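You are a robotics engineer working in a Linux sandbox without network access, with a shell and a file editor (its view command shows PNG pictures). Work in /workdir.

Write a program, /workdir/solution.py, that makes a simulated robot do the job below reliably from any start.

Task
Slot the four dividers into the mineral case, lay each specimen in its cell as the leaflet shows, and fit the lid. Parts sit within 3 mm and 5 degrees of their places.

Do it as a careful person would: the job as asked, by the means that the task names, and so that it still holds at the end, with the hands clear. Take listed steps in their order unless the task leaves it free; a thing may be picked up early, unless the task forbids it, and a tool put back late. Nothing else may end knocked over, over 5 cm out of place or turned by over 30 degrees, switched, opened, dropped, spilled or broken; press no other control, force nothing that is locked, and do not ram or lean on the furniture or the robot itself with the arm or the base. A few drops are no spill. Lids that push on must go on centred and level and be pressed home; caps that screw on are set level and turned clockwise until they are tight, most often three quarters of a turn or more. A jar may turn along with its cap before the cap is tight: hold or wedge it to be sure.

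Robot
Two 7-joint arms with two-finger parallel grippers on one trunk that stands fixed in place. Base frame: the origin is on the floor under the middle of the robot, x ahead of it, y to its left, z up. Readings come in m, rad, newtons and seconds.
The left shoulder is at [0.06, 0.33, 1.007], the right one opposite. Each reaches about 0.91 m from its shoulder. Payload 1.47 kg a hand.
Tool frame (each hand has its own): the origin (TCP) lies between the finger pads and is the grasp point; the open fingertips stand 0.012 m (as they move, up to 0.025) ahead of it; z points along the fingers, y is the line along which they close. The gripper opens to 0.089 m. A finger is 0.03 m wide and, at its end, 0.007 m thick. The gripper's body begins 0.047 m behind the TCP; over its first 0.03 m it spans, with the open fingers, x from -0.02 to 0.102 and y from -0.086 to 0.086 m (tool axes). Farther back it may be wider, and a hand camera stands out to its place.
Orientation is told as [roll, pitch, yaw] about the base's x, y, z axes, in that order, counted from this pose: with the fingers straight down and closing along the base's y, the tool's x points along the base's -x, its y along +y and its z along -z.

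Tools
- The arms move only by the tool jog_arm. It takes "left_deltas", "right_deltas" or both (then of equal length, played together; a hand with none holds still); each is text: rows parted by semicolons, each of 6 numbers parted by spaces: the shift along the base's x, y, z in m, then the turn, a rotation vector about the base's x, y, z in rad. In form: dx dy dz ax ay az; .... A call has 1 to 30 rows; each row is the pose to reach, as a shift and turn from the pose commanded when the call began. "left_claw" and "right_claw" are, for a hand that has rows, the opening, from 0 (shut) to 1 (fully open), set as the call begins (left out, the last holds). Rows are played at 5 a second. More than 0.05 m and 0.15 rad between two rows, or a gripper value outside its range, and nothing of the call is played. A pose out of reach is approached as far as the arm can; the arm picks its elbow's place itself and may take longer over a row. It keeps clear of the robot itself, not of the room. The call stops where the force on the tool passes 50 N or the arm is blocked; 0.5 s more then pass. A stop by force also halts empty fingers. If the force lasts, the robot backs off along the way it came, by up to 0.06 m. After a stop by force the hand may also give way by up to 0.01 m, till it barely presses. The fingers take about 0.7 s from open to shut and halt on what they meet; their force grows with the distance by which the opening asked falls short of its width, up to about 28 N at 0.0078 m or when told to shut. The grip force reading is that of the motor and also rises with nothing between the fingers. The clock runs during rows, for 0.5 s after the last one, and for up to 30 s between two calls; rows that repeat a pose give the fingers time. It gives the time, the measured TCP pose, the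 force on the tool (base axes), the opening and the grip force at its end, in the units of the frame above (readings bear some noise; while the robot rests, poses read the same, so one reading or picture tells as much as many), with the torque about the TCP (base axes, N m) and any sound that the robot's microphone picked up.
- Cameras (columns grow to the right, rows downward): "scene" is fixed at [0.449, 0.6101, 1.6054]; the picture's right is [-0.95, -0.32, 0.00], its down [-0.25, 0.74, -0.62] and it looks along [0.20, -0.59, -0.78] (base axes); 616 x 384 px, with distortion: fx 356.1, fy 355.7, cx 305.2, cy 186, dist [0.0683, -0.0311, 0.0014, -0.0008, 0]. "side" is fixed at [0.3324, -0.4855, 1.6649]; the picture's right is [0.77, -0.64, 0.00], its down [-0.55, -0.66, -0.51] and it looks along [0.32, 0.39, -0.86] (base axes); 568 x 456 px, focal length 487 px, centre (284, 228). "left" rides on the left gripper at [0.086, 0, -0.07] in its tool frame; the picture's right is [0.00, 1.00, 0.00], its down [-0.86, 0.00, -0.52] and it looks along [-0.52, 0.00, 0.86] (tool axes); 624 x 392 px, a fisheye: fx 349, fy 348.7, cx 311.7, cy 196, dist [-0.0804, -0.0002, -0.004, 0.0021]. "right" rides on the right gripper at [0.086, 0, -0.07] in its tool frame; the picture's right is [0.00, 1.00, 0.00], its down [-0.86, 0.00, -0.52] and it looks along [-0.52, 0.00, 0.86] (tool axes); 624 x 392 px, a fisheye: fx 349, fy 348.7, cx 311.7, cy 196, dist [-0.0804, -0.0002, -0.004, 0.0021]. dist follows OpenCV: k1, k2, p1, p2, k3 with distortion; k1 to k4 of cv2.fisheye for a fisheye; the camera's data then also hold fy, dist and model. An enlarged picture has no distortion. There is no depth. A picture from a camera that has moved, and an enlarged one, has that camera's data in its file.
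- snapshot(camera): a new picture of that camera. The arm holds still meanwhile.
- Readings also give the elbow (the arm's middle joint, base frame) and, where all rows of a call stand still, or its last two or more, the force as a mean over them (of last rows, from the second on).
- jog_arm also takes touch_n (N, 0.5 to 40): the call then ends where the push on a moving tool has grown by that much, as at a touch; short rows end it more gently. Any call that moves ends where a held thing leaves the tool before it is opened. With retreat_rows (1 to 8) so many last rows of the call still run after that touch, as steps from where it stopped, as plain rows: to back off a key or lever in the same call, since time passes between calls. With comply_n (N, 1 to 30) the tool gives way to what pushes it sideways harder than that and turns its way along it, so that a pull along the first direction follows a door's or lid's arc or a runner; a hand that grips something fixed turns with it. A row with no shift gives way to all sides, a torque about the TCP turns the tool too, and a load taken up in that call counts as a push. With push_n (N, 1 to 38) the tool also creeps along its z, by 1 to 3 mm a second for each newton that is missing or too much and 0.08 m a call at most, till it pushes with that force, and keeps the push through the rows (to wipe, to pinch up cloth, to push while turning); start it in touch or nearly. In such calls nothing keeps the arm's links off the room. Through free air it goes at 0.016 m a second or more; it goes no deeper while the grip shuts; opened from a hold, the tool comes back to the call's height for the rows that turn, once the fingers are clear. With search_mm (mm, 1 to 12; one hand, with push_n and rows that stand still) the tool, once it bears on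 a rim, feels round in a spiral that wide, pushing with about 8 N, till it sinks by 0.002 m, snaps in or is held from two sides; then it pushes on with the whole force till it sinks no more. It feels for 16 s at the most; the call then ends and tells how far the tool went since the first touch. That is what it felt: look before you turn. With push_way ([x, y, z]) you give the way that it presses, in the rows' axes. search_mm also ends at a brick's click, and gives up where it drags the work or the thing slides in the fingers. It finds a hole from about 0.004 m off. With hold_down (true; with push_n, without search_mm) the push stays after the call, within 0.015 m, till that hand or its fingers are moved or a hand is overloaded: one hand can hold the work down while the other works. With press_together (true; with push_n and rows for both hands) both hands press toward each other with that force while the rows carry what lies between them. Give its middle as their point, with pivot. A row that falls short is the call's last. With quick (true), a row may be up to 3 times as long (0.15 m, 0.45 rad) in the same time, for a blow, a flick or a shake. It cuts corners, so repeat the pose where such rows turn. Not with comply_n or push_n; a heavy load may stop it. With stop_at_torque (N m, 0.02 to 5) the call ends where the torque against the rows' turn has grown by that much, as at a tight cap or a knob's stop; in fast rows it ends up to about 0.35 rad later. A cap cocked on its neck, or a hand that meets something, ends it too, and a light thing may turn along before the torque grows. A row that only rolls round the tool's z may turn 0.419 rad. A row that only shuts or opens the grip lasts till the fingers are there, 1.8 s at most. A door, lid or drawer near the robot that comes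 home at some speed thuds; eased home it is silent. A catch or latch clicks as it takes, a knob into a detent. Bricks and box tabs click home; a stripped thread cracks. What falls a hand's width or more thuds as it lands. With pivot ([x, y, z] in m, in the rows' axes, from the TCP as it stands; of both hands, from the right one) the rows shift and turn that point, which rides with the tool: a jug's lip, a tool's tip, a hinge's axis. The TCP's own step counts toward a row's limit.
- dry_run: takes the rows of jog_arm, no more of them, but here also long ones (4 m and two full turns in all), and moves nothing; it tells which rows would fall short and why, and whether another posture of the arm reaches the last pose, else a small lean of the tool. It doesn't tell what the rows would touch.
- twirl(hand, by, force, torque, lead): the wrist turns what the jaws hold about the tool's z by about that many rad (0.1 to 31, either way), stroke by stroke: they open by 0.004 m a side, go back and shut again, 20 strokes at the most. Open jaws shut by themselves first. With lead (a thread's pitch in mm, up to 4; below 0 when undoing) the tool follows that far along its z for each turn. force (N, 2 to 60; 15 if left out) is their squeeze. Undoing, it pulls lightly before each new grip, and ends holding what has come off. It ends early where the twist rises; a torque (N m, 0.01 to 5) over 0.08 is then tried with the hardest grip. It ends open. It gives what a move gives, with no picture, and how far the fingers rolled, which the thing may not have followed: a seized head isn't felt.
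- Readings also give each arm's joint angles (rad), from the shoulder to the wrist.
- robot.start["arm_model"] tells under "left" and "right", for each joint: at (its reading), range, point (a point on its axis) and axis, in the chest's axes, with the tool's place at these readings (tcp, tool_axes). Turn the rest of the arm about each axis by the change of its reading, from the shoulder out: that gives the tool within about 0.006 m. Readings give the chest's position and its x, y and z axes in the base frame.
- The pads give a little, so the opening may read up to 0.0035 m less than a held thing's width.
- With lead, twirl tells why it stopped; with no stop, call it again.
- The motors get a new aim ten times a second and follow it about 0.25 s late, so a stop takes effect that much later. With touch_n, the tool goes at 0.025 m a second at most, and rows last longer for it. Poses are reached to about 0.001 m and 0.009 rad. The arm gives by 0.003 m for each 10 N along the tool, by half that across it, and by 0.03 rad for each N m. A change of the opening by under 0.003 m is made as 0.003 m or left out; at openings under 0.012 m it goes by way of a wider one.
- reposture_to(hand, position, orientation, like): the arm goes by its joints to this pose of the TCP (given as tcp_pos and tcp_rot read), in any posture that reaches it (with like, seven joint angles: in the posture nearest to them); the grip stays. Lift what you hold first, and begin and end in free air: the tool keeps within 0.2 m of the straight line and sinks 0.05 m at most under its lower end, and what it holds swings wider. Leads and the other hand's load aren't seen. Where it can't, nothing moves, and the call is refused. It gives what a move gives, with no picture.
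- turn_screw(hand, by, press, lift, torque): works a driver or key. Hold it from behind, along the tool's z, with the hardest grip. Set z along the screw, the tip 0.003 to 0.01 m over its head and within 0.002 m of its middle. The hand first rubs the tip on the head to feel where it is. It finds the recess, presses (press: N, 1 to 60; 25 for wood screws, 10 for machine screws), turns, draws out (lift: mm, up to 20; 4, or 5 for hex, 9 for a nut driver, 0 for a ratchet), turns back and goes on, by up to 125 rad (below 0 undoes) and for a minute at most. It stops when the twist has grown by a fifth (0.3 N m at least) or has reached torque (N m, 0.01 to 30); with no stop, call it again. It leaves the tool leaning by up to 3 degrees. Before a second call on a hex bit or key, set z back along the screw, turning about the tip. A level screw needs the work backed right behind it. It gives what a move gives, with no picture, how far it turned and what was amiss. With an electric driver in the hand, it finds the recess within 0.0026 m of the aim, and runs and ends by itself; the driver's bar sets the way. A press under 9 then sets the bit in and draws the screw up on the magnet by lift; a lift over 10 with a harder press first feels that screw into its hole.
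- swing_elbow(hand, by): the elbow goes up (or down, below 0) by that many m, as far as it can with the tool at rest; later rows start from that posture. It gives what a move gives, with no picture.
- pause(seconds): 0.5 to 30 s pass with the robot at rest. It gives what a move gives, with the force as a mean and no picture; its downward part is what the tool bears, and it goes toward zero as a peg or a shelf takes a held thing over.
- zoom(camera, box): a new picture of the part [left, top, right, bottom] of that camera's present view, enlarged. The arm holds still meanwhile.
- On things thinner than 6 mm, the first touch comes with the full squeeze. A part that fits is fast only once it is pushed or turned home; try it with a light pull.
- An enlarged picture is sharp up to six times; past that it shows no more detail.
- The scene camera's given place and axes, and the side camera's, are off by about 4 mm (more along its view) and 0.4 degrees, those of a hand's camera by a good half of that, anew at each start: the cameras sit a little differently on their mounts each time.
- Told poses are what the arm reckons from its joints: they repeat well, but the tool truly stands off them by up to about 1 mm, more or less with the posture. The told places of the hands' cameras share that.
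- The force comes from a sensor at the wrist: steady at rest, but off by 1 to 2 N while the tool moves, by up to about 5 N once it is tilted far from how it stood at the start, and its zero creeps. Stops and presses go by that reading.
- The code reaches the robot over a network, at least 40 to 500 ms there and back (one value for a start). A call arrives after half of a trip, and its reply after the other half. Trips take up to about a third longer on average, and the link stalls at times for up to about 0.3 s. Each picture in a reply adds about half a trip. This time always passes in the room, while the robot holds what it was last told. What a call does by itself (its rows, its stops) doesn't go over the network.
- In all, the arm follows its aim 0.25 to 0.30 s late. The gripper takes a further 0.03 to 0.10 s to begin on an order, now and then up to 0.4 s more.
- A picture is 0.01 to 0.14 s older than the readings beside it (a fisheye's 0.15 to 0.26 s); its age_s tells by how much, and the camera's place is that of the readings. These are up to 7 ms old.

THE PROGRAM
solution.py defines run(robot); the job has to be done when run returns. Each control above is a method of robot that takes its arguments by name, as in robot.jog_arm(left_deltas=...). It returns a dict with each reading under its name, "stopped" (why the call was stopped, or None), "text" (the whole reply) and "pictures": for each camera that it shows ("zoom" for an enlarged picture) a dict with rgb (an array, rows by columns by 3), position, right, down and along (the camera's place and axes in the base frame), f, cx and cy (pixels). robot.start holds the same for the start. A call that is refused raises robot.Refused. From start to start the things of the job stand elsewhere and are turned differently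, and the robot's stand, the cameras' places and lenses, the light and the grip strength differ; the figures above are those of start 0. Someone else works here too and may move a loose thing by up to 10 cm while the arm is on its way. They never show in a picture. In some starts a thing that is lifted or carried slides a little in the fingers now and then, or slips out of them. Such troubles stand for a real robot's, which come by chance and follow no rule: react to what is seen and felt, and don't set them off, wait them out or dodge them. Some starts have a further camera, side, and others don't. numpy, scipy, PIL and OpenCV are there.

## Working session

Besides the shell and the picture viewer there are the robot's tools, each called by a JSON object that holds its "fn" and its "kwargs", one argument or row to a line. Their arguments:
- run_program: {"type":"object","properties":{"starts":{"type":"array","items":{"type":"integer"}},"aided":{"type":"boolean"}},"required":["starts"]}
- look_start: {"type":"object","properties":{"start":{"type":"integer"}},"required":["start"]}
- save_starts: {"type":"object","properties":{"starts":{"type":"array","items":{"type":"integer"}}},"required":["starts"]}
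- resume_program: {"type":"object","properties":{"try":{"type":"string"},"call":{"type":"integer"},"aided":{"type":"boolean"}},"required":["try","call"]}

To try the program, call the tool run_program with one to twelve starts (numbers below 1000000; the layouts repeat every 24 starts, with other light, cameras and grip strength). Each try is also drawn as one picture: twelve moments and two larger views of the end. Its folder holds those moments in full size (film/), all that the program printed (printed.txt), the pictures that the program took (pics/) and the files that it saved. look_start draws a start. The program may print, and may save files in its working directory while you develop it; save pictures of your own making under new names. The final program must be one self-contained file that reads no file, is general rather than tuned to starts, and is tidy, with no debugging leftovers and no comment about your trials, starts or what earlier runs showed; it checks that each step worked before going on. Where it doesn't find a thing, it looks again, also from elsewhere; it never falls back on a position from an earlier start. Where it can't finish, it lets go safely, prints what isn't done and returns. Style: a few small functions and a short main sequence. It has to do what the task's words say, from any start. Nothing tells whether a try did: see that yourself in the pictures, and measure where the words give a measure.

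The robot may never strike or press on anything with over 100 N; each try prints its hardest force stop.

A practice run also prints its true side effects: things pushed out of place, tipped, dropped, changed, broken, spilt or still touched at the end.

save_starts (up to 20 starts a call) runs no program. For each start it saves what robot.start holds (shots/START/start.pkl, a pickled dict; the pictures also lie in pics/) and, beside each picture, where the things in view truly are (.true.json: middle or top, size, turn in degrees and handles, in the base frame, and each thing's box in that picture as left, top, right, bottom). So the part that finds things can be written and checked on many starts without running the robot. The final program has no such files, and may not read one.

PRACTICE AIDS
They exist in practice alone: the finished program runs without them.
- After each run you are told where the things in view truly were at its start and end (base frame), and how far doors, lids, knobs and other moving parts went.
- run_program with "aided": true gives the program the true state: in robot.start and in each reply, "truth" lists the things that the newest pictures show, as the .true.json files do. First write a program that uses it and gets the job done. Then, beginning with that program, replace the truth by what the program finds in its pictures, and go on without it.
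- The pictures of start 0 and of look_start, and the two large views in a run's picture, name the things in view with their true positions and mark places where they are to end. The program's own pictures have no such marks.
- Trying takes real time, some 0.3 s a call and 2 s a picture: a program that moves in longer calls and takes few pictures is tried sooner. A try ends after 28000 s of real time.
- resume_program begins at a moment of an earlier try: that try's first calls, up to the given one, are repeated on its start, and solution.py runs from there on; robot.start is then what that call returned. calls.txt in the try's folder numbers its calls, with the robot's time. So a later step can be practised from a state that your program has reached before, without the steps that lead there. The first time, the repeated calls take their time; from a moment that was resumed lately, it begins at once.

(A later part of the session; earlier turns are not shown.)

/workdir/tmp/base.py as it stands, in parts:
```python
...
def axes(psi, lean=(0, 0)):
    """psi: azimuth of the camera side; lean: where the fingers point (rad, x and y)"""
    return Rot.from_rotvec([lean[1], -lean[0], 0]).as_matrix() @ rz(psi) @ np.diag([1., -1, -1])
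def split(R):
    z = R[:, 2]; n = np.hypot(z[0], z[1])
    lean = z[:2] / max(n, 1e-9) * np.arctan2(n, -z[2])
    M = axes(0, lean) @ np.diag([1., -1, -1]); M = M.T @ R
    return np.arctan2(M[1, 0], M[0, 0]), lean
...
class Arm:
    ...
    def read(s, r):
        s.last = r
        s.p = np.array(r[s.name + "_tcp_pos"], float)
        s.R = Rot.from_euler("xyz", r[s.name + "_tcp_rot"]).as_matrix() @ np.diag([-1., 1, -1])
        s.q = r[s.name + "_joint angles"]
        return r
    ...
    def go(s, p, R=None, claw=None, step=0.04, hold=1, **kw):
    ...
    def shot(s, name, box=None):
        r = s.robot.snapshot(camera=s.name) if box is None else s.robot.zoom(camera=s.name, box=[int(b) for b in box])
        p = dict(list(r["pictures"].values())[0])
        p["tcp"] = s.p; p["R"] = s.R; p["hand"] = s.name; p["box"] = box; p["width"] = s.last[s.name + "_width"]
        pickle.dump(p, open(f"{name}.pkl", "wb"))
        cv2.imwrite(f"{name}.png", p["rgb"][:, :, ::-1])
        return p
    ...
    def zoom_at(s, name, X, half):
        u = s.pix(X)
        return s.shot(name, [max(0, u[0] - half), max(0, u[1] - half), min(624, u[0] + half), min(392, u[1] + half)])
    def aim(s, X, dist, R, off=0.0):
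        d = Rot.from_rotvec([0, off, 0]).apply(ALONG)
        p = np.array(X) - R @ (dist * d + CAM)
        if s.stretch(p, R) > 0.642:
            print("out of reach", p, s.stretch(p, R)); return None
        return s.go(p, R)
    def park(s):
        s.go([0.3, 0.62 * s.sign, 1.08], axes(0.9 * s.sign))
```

View /workdir/tmp/v1.png

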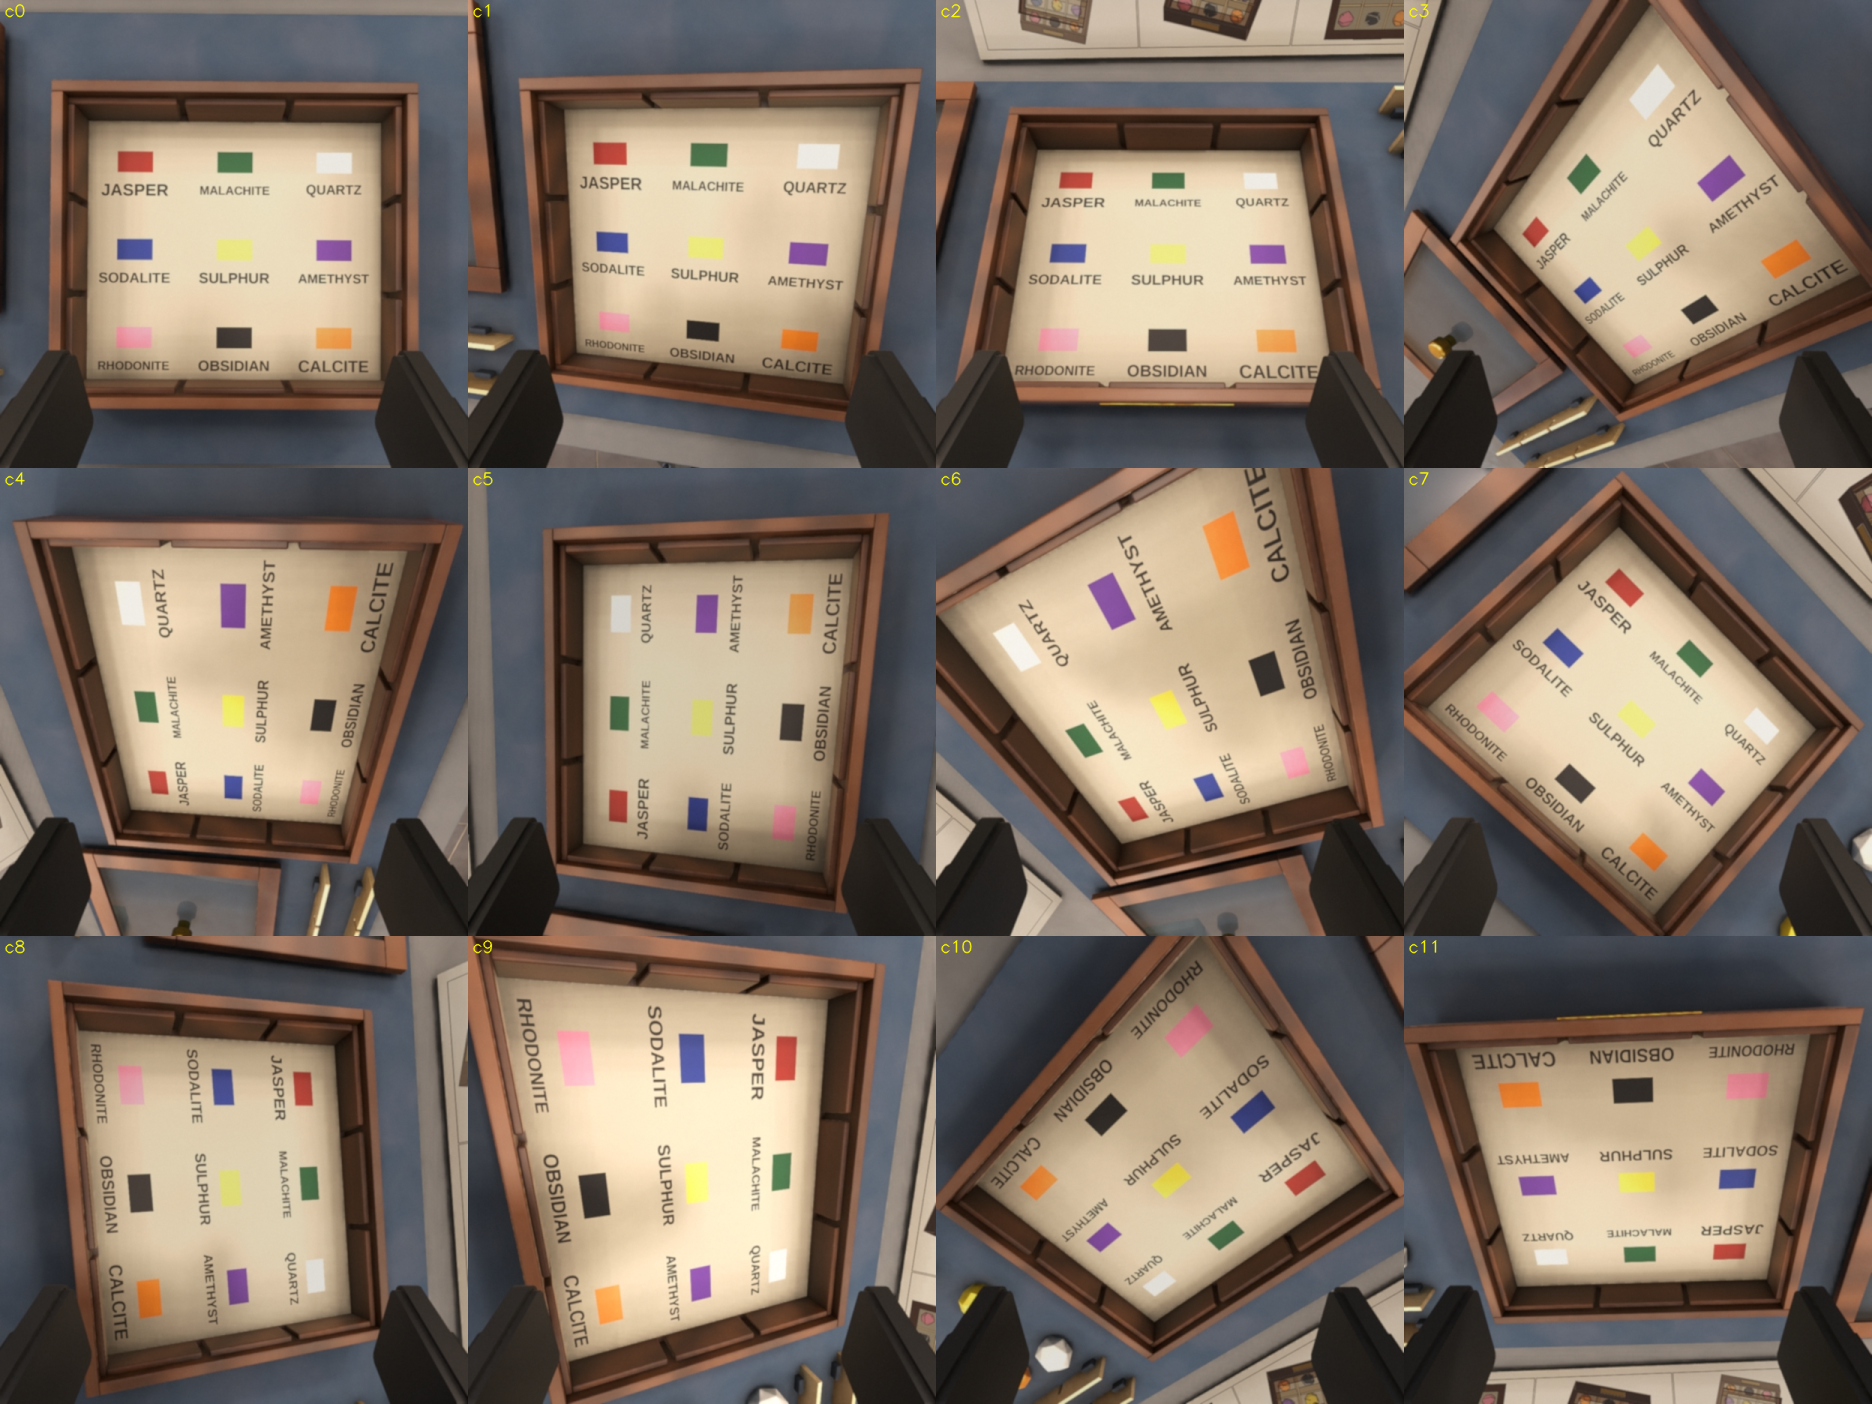

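View /workdir/tmp/v2.png

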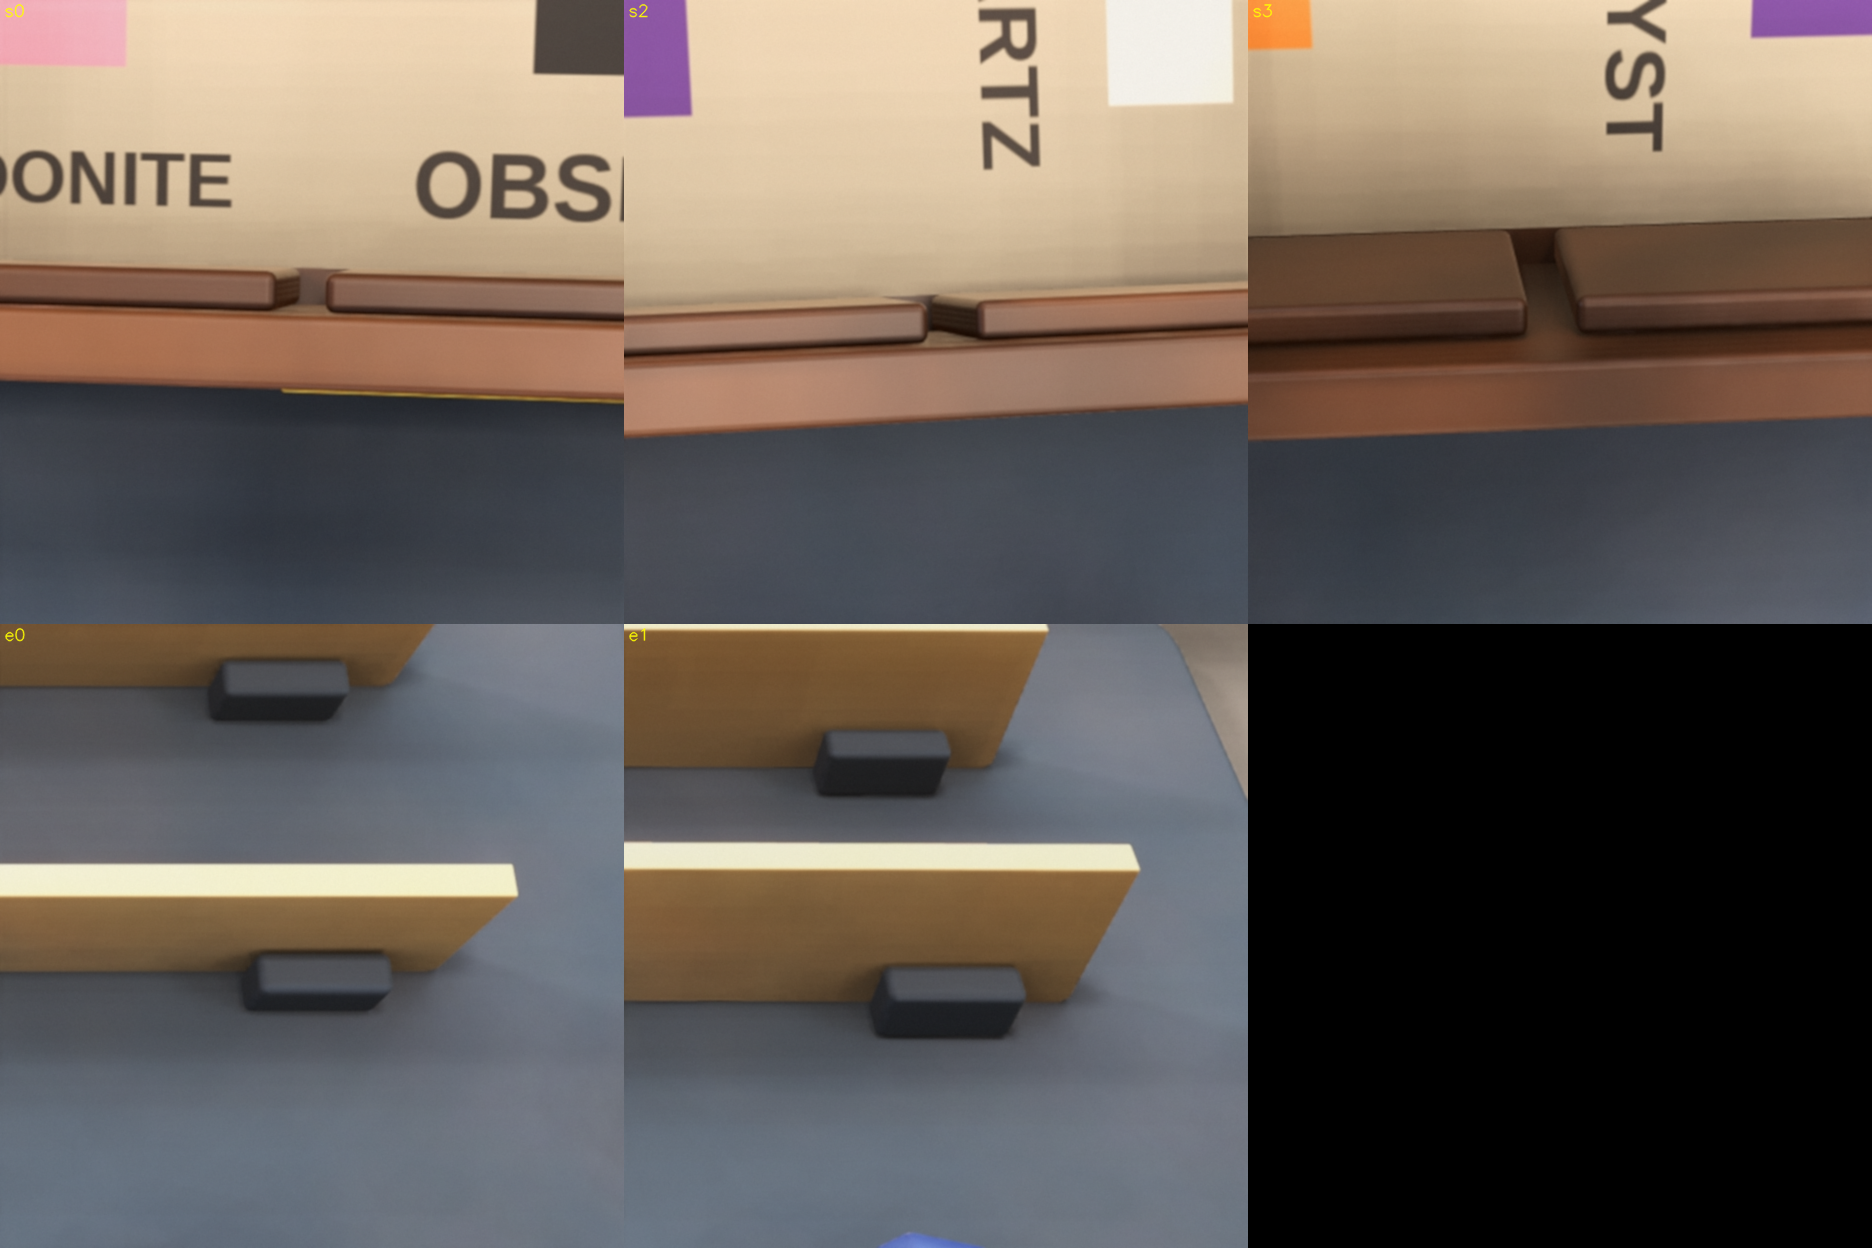

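View /workdir/tmp/v3.png

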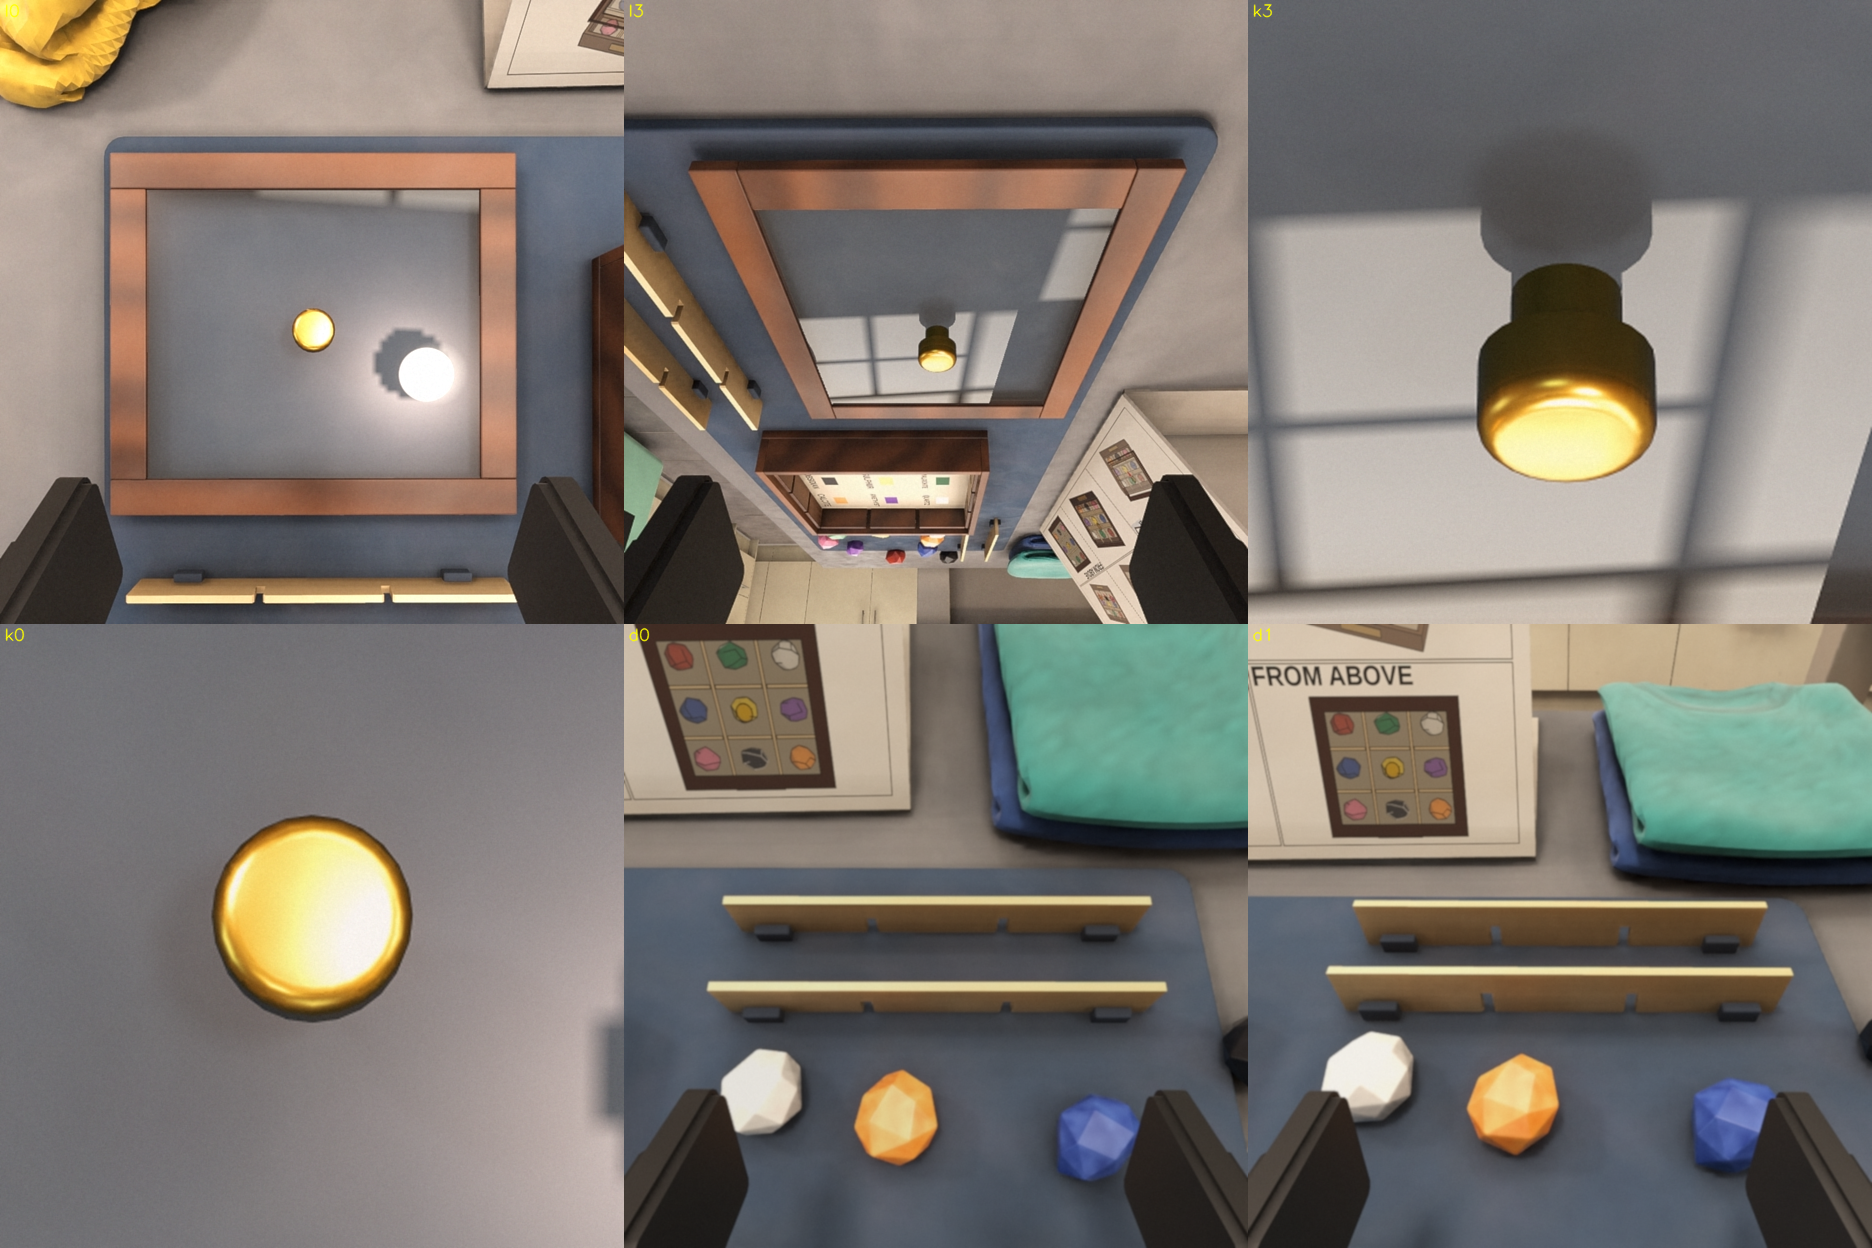

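```bash
cd /workdir; cat > tmp/geo.py <<'E'
import numpy as np,pickle,cv2
from scipy.spatial.transform import Rotation as Rot
from scipy.optimize import least_squares
def load(f): return pickle.load(open(f,'rb'))
def cam(p,cal=np.zeros(6),ex=None):
    A=np.array([p['right'],p['down'],p['along']],float).T
    U,_,V=np.linalg.svd(A); A=U@V
    o=np.array(p['position'])+A@cal[:3]; A=A@Rot.from_rotvec(cal[3:6]).as_matrix()
    if ex is not None:
        o=o+ex[:3]; A=Rot.from_rotvec(ex[3:]).as_matrix()@A
    return o,A
def proj(p,X,cal=np.zeros(6),ex=None):
    o,A=cam(p,cal,ex); c=(np.asarray(X)-o)@A
    return c[...,:2]/c[...,2:]*p['f']+[p['cx']-0.5,p['cy']-0.5]
def back(p,uv,z,cal=np.zeros(6),ex=None):
    o,A=cam(p,cal,ex); uv=np.atleast_2d(uv).astype(float)
    d=np.c_[(uv-[p['cx']-0.5,p['cy']-0.5])/p['f'],np.ones(len(uv))]@A.T
    return o+d*((z-o[2])/d[:,2])[:,None]
def ortho(p,c,size,res,z,cal=np.zeros(6),ex=None):
    n=[int(s/res) for s in size]
    gx,gy=np.meshgrid((n[0]/2-.5-np.arange(n[0]))*res,(n[1]/2-.5-np.arange(n[1]))*res,indexing='ij')
    X=np.stack([c[0]+gx,c[1]+gy,np.full(gx.shape,z)],-1)
    uv=proj(p,X,cal,ex).astype(np.float32)
    return cv2.remap(p['rgb'],uv[...,0],uv[...,1],cv2.INTER_CUBIC),X
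E
cat > tmp/ba.py <<'E'
import sys; sys.path.insert(0,'tmp')
from geo import *
ps=[load(f'runs/006_start1/c{k}.pkl') for k in range(12)]
C=np.array([0.675,-0.045])
obs=[]
for k,p in enumerate(ps):
    for i,(a,b) in enumerate([(a,b) for a in (1,0,-1) for b in (1,0,-1)]):
        c=C+[0.006+a*0.058,b*0.066]
        for it in range(3):
            im,X=ortho(p,c,(0.022,0.034),0.0002,0.754)
            im=im.astype(float); border=np.r_[im[:6].reshape(-1,3),im[:,:6].reshape(-1,3),im[:,-6:].reshape(-1,3)]
            bg=np.median(border,0); fg=np.median(im[45:65,70:100].reshape(-1,3),0)
            d=fg-bg; s=(im-bg)@d/(d@d)
            n,lab=cv2.connectedComponents((s>.5).astype(np.uint8)); m=lab==lab[55,85]
            c=X[m].mean(0)[:2]
        w=np.ptp(X[m],axis=0)[:2]
        if k==0: print(i,(c-C).round(4),w.round(4),m.sum()*.04)
        if 280<m.sum()*.04<380: obs.append((k,i,proj(p,np.r_[c,0.754])))
        else: print('skip',k,i,m.sum()*.04)
def res(x,per):
    P=x[6:33].reshape(9,3); r=[]
    for k,i,uv in obs:
        ex=x[33+6*k:39+6*k] if per else None
        r+=list(proj(ps[k],P[i],x[:6],ex)-uv)
    r+=list((P[:,2]-P[:,2].mean())*1e5)
    if per: r+=list((x[33:].reshape(-1,6)/[.0003,.0003,.0003,.001,.001,.001]).ravel()*0.15)
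    return np.array(r)
P0=np.array([[*(C+[0.006+a*0.058,b*0.066]),0.754] for a in (1,0,-1) for b in (1,0,-1)])
for per in (0,1):
    x=np.r_[np.zeros(6),P0.ravel(),np.zeros(72*per)]
    s=least_squares(res,x,args=(per,),x_scale=1e-3); x=s.x
    print('rms px',np.sqrt(np.mean(s.fun[:2*len(obs)]**2)),'cal mm',(x[:3]*1e3).round(2),'deg',np.degrees(x[3:6]).round(3))
    print(((x[6:33].reshape(9,3)-[*C,0.748])*1e3).round(2))
    if per: print((x[33:].reshape(-1,6)*1e3).round(2)); np.save('tmp/cal1.npy',x)
E
python3 tmp/ba.py
```

```text
0 [0.0644 0.0703] [0.0144 0.0242] 344.84000000000003
1 [0.0641 0.0005] [0.0144 0.0242] 346.16
2 [ 0.0632 -0.0676] [0.0188 0.0302] 394.56
skip 0 2 394.56
3 [0.0031 0.0704] [0.0144 0.0244] 352.68
4 [0.0029 0.0006] [0.0144 0.0246] 359.72
5 [ 0.0027 -0.0687] [0.0144 0.0242] 345.04
6 [-0.0584  0.0708] [0.015  0.0248] 361.84000000000003
7 [-0.0584  0.0009] [0.0144 0.0242] 351.72
8 [-0.0586 -0.0688] [0.0146 0.0246] 353.2
skip 2 2 422.32
skip 3 2 380.16
skip 5 2 381.6
skip 6 7 480.12
skip 7 2 403.36
skip 8 2 403.48
skip 9 2 417.2
skip 10 2 381.36
skip 10 6 555.36
skip 11 2 387.40000000000003
rms px 3.2800112457852593 cal mm [  8.89   4.59 -28.65] deg [ 0.05  -1.596 -0.442]
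[[ 6.900e+01  7.744e+01  8.280e+00]
 [ 6.868e+01  1.400e-01  8.280e+00]
 [ 6.785e+01 -7.682e+01  8.280e+00]
 [ 1.300e+00  7.743e+01  8.280e+00]
 [ 9.500e-01  3.000e-02  8.280e+00]
 [ 6.300e-01 -7.673e+01  8.280e+00]
 [-6.658e+01  7.760e+01  8.280e+00]
 [-6.461e+01  2.000e-01  8.280e+00]
 [-6.449e+01 -7.698e+01  8.280e+00]]
rms px 2.606701818798183 cal mm [ 3.82  0.78 10.49] deg [ 0.384 -0.637 -1.33 ]
[[ 61.04  69.14   5.64]
 [ 62.15   2.02   5.64]
 [ 62.77 -65.73   5.64]
 [  1.98  67.92   5.64]
 [  2.98   0.91   5.64]
 [  3.95 -65.89   5.64]
 [-57.15  66.93   5.64]
 [-53.93  -0.19   5.64]
 [-53.16 -67.03   5.64]]
[[  0.74   0.23  -1.16   1.15  -0.69   0.73]
 [  0.36  -0.51  -0.1    0.49  -4.15  -2.03]
 [  0.96   0.75  -1.64   1.41   4.67   0.74]
 [  2.29   0.74  -2.12  -0.59   1.11   3.83]
 [  3.46  -1.27  -1.47   6.16   3.85   2.61]
 [  1.83   0.82  -1.3    4.78  -0.05   3.05]
 [ -7.84   3.57   9.09 -23.98 -10.98 -29.27]
 [  0.6   -0.33  -0.48   1.02  -2.78   0.73]
 [  0.65  -1.08  -1.08   1.19  -3.47   1.28]
 [ -0.77  -0.24  -0.54   2.82  -4.79   5.59]
 [  1.43  -0.31  -0.84   2.86  -5.24   4.8 ]
 [ -3.71  -2.37   1.64   8.9  -13.69   7.6 ]]
```

```bash
cd /workdir; python3 - <<'E'
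import re
s=open('tmp/ba.py').read()
s=s.replace("if 280<m.sum()*.04<380:","uv=proj(p,X[[0,0,-1,-1],[0,-1,0,-1]])\n        if 280<m.sum()*.04<380 and i!=2 and uv.min()>0 and uv.max()<623:")
s=s.replace("x_scale=1e-3)","x_scale=1e-3,loss='soft_l1',f_scale=0.5)").replace("    r+=list((P[:,2]","    r+=list((P[2,:2]-(P[1,:2]+P[5,:2]-P[4,:2]))*1e4)\n    r+=list((P[:,2]")
s=s.replace("else: print('skip',k,i,m.sum()*.04)","")
open('tmp/ba.py','w').write(s)
E
python3 tmp/ba.py
```

```text
0 [0.0644 0.0703] [0.0144 0.0242] 344.84000000000003
1 [0.0641 0.0005] [0.0144 0.0242] 346.16
2 [ 0.0632 -0.0676] [0.0188 0.0302] 394.56
3 [0.0031 0.0704] [0.0144 0.0244] 352.68
4 [0.0029 0.0006] [0.0144 0.0246] 359.72
5 [ 0.0027 -0.0687] [0.0144 0.0242] 345.04
6 [-0.0584  0.0708] [0.015  0.0248] 361.84000000000003
7 [-0.0584  0.0009] [0.0144 0.0242] 351.72
8 [-0.0586 -0.0688] [0.0146 0.0246] 353.2
rms px 3.8789787156010447 cal mm [-0.44  3.13 -0.3 ] deg [ 0.306  0.188 -0.23 ]
[[ 6.135e+01  6.924e+01  9.400e+00]
 [ 6.143e+01  2.500e-01  9.400e+00]
 [ 6.159e+01 -6.836e+01  9.400e+00]
 [ 7.100e-01  6.904e+01  9.400e+00]
 [ 7.600e-01  4.000e-02  9.400e+00]
 [ 9.100e-01 -6.857e+01  9.400e+00]
 [-5.994e+01  6.913e+01  9.400e+00]
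 [-5.963e+01  0.000e+00  9.400e+00]
 [-5.959e+01 -6.870e+01  9.400e+00]]
rms px 3.806779945200957 cal mm [-0.07  3.05 -0.58] deg [ 0.315  0.103 -0.207]
[[ 61.88  69.53   8.63]
 [ 61.89   0.25   8.63]
 [ 61.98 -68.61   8.63]
 [  0.99  69.37   8.63]
 [  0.97   0.14   8.63]
 [  1.06 -68.73   8.63]
 [-59.92  69.54   8.63]
 [-59.65   0.1    8.63]
 [-59.65 -68.88   8.63]]
[[ 0.07 -0.13 -0.08 -0.21  0.17  0.09]
 [ 0.25 -0.25  0.2   0.08  0.78 -0.92]
 [ 0.01  0.09 -0.53  0.26  1.19  1.68]
 [ 0.13  0.39 -0.28 -1.51 -0.04 -0.22]
 [ 0.04 -0.11 -0.05 -0.5   0.14 -1.14]
 [-0.11  0.01 -0.42  0.75  0.12  0.53]
 [-0.3   0.18  0.58 -1.68 -0.22 -2.38]
 [ 0.08 -0.02  0.6   0.04 -0.81  0.05]
 [-0.14 -0.   -0.07 -0.24 -0.25  0.15]
 [-0.01  0.18 -0.46 -0.19  0.34  0.56]
 [-0.01 -0.07  0.13  0.05 -0.48  0.42]
 [-0.04 -0.26  0.44  0.66 -0.46  0.85]]
```

```bash
cd /workdir; cat >> tmp/ba.py <<'E'
r=s.fun[:2*len(obs)].reshape(-1,2)
print([(o[0],o[1],e.round(1)) for o,e in zip(obs,r) if np.abs(e).max()>0.6]); print(np.median(np.abs(r)))
keep=[o for o,e in zip(obs,r) if np.abs(e).max()<1.5]; obs[:]=keep
for per in (0,1):
    x=np.r_[np.zeros(6),P0.ravel(),np.zeros(72*per)]
    s=least_squares(res,x,args=(per,),x_scale=1e-3); x=s.x
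    print('rms px',np.sqrt(np.mean(s.fun[:2*len(obs)]**2)),'cal mm',(x[:3]*1e3).round(2),'deg',np.degrees(x[3:6]).round(3))
    print(((x[6:33].reshape(9,3)-[*C,0.748])*1e3).round(2))
    if per: print((x[33:].reshape(-1,6)*1e3).round(2)); np.save('tmp/cal1.npy',x)
E
python3 tmp/ba.py | tail -36
```

```text
 [-0.01 -0.07  0.13  0.05 -0.48  0.42]
 [-0.04 -0.26  0.44  0.66 -0.46  0.85]]
[(1, 6, array([-0.7,  0.4])), (4, 4, array([0.1, 0.6])), (6, 4, array([-0.1,  0.7])), (6, 5, array([-0.2,  0.7])), (6, 8, array([ 38.4, -16.1])), (11, 4, array([-0.6,  0.2])), (11, 6, array([ 1.2, -0.1])), (11, 7, array([ -6.2, -30.8]))]
0.08642391266478455
rms px 0.41539169343380294 cal mm [-0.63  3.1   1.68] deg [ 0.343  0.241 -0.308]
[[ 6.074e+01  6.872e+01  9.490e+00]
 [ 6.092e+01  3.100e-01  9.490e+00]
 [ 6.118e+01 -6.773e+01  9.490e+00]
 [ 5.900e-01  6.843e+01  9.490e+00]
 [ 7.300e-01  5.000e-02  9.490e+00]
 [ 9.900e-01 -6.799e+01  9.490e+00]
 [-5.955e+01  6.839e+01  9.490e+00]
 [-5.920e+01 -1.200e-01  9.490e+00]
 [-5.909e+01 -6.827e+01  9.490e+00]]
rms px 0.17343741972043547 cal mm [-0.09  2.86  2.58] deg [ 0.337  0.105 -0.17 ]
[[ 6.098e+01  6.850e+01  8.910e+00]
 [ 6.095e+01  1.700e-01  8.910e+00]
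 [ 6.100e+01 -6.775e+01  8.910e+00]
 [ 9.200e-01  6.838e+01  8.910e+00]
 [ 8.600e-01  8.000e-02  8.910e+00]
 [ 9.100e-01 -6.784e+01  8.910e+00]
 [-5.915e+01  6.854e+01  8.910e+00]
 [-5.900e+01  4.000e-02  8.910e+00]
 [-5.906e+01 -6.799e+01  8.910e+00]]
[[ 0.07 -0.16 -0.11 -0.34  0.24  0.1 ]
 [ 0.28 -0.26  0.19  0.15  1.21 -0.97]
 [ 0.05  0.03 -0.52  0.18  1.13  1.67]
 [ 0.06  0.43 -0.23 -1.78 -0.25 -0.04]
 [-0.09 -0.09  0.   -0.76 -0.01 -1.14]
 [-0.18 -0.06 -0.45  0.55  0.16  0.55]
 [ 0.05  0.02  0.11 -0.31  0.01 -1.12]
 [ 0.06 -0.02  0.57 -0.05 -0.75  0.02]
 [-0.19  0.02 -0.11 -0.32 -0.25  0.09]
 [-0.14  0.25 -0.14 -0.27  0.51  0.43]
 [-0.09 -0.14  0.15  0.04 -0.25  0.39]
 [ 0.12 -0.02  0.54  0.14  0.48 -0.14]]
```

```bash
cd /workdir; cat > tmp/ov.py <<'E'
import sys; sys.path.insert(0,'tmp')
from geo import *
x=np.load('tmp/cal1.npy'); cal=x[:6]
C=np.array([0.6759,-0.0448,0.748])
def box(lo,hi):
    V=np.array([[a,b,c] for a in (lo[0],hi[0]) for b in (lo[1],hi[1]) for c in (lo[2],hi[2])])
    return [(V[i],V[j]) for i in range(8) for j in range(i) if bin(i^j).count('1')==1]
def top(lo,hi,z): return box([*lo,z],[*hi,z])
E=top([-.099,-.111],[.099,.111],.039)+top([-.092,-.104],[.092,.104],.039)+top([-.088,-.1],[.088,.1],.009)
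for s in (-1,1):
    for t in(-1,1):
        E+=top([s*.03-.0027,t*.1],[s*.03+.0027,t*.104],.033)+top([s*.088,t*.034-.0027],[s*.092,t*.034+.0027],.033)
out=[]
for n,k in [('c0',0),('c9',9),('s0',None),('s2',None),('s3',None),('c4',4)]:
    p=load(f'runs/006_start1/{n}.pkl'); im=cv2.resize(p['rgb'][:,:,::-1],None,fx=2,fy=2,interpolation=cv2.INTER_CUBIC)
    ex=None if k is None else x[33+6*k:39+6*k]
    for a,b in E:
        u=((proj(p,np.array([a,b])+C,cal,ex)+.5)*2-.5)*16
        cv2.line(im,tuple(u[0].astype(int)),tuple(u[1].astype(int)),(0,255,0),1,cv2.LINE_AA,4)
    out.append(im)
cv2.imwrite('tmp/v1.png',out[0]); cv2.imwrite('tmp/v2.png',np.hstack([o[400:900,300:950] for o in out[2:5]])); cv2.imwrite('tmp/v3.png',out[1])
E
python3 tmp/ov.py
```

```text
(no output)
```

View /workdir/tmp/v3.png

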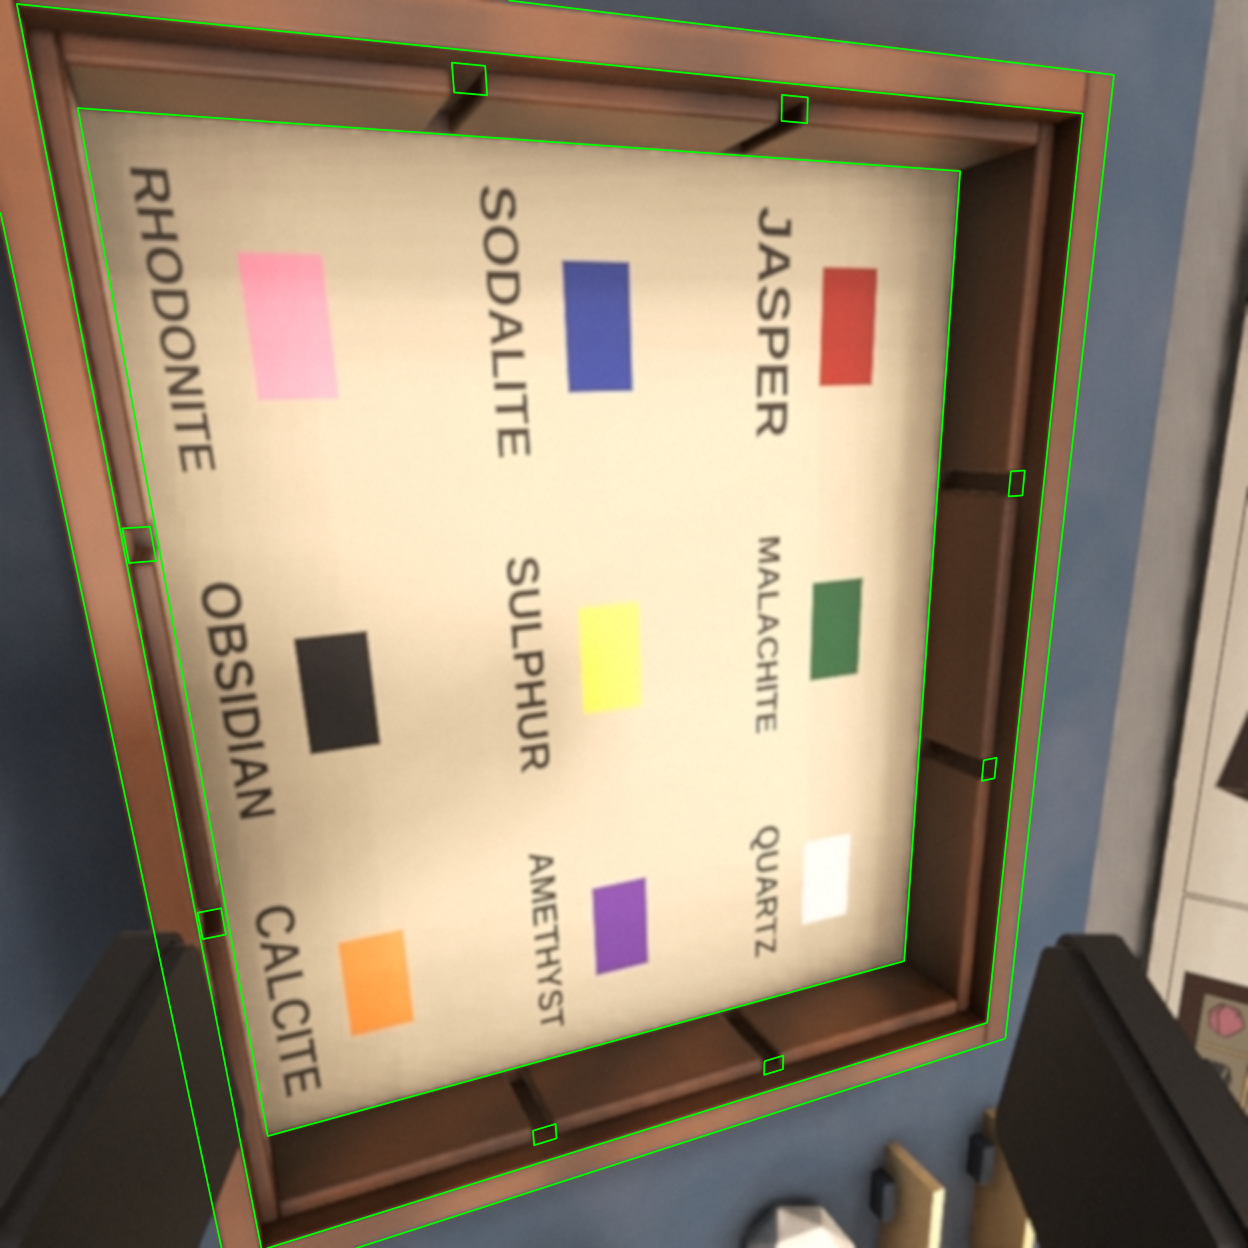

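View /workdir/tmp/v2.png

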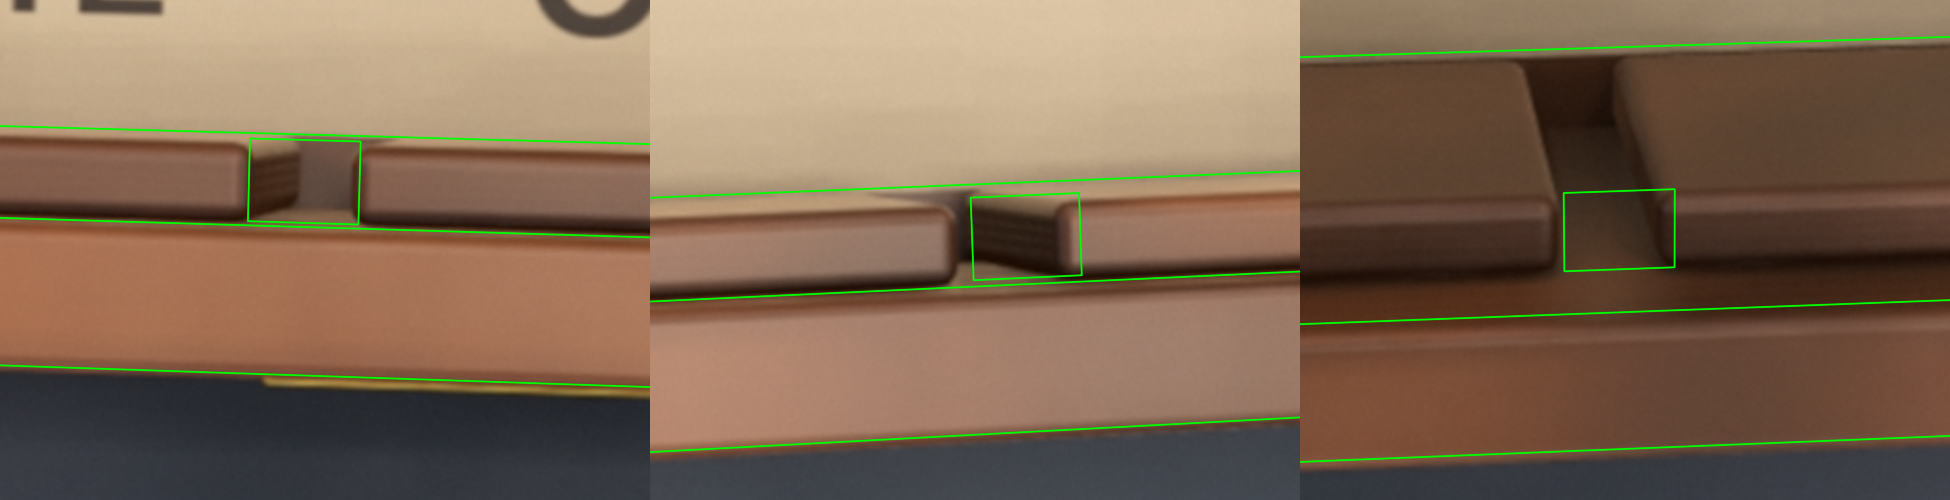

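```bash
cd /workdir; cat tmp/base.py > solution.py; cat >> solution.py <<'E'

def run(robot):
    L, R = Arm(robot, "left"), Arm(robot, "right")
    cy = -0.045
    L.go([0.45, 0.35, 1.08], axes(1.5)); L.park()
    R.go([0.5, -0.3, 1.05], axes(0))
    # leaflet
    X = [0.915, cy - 0.13, 0.785]
    R.go([0.62, cy - 0.13, 0.95], axes(2.6, (0.2, 0)))
    R.go([0.74, cy - 0.13, 0.89], axes(3.0, (0.3, 0)))
    R.zoom_at("leaf0", X, 75)
    R.go([0.76, cy - 0.13, 0.87], axes(3.0, (0.36, 0)))
    R.zoom_at("leaf1", X, 85)
    for i, d in enumerate([(-0.012, 0.022, -0.014), (-0.012, -0.022, -0.014), (0.012, 0.022, 0.014), (0.012, -0.022, 0.014)]):
        R.zoom_at(f"leafq{i}", np.add(X, d), 52)
    R.go([0.6, cy - 0.13, 0.95], axes(2.6, (0.2, 0)))
    # fingertip height by touch
    R.go([0.548, -0.12, 0.85], axes(0.3 - 0.3 + 1.57))
    R.go([0.50, -0.12, 0.85], axes(1.57 * 2 - 0.2))
    for claw in (1, 0.8, 0.6, 0.45, 0.3, 0.15, 0.0):
        R.go([0.50, -0.12, 0.775], claw=claw, hold=5)
        R.go([0.50, -0.12, 0.745], touch_n=3)
        print("TOUCH", claw, R.p, R.last["right_width"], R.last["right_ft_force"], R.last["text"].split("\n")[-3:])
        R.go([0.50, -0.12, 0.775])
    # small moves
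    R.go([0.60, -0.1, 0.85], axes(0.3, (0.2, 0)))
    for i in range(4): R.go([0.60, -0.1, 0.85], axes(0.3, (0.2, 0)), hold=1)
    for i in range(4): R.go([0.60 + 0.0004 * i, -0.1 - 0.0003 * i, 0.85], axes(0.3 + 0.003 * i, (0.2, 0)), hold=1)
    R.go([0.60, -0.1, 0.83], axes(0.3, (0.2, 0)))
    R.go([0.60, -0.1, 0.85], axes(0.3, (0.2, 0)))
    # the gripper from the other hand
    T = np.array([0.5, -0.05, 0.95])
    R.go(T, axes(0))
    L.go([0.45, 0.35, 1.05], axes(1.57))
    for j, psi in enumerate((1.57, 0)):
        R.go(T, axes(psi + (3.14 if j == 0 else 0) - 6.28 * (j == 0)))
        L.aim(T + [0, 0, 0.02], 0.36, axes(1.57, (0, -1.0)))
        for claw in (1, 0.45, 0.05):
            R.go(T, claw=claw, hold=5)
            p = L.zoom_at(f"g{j}_{claw}", T + [0, 0, 0.04], 130)
            print("POSE", j, claw, R.p, R.R.round(4).tolist(), R.last["right_width"])
            p = L.zoom_at(f"h{j}_{claw}", T + [0, 0, 0.0], 60)
            R.shot(f"own{j}_{claw}")
E
```

```text
(no output)
```

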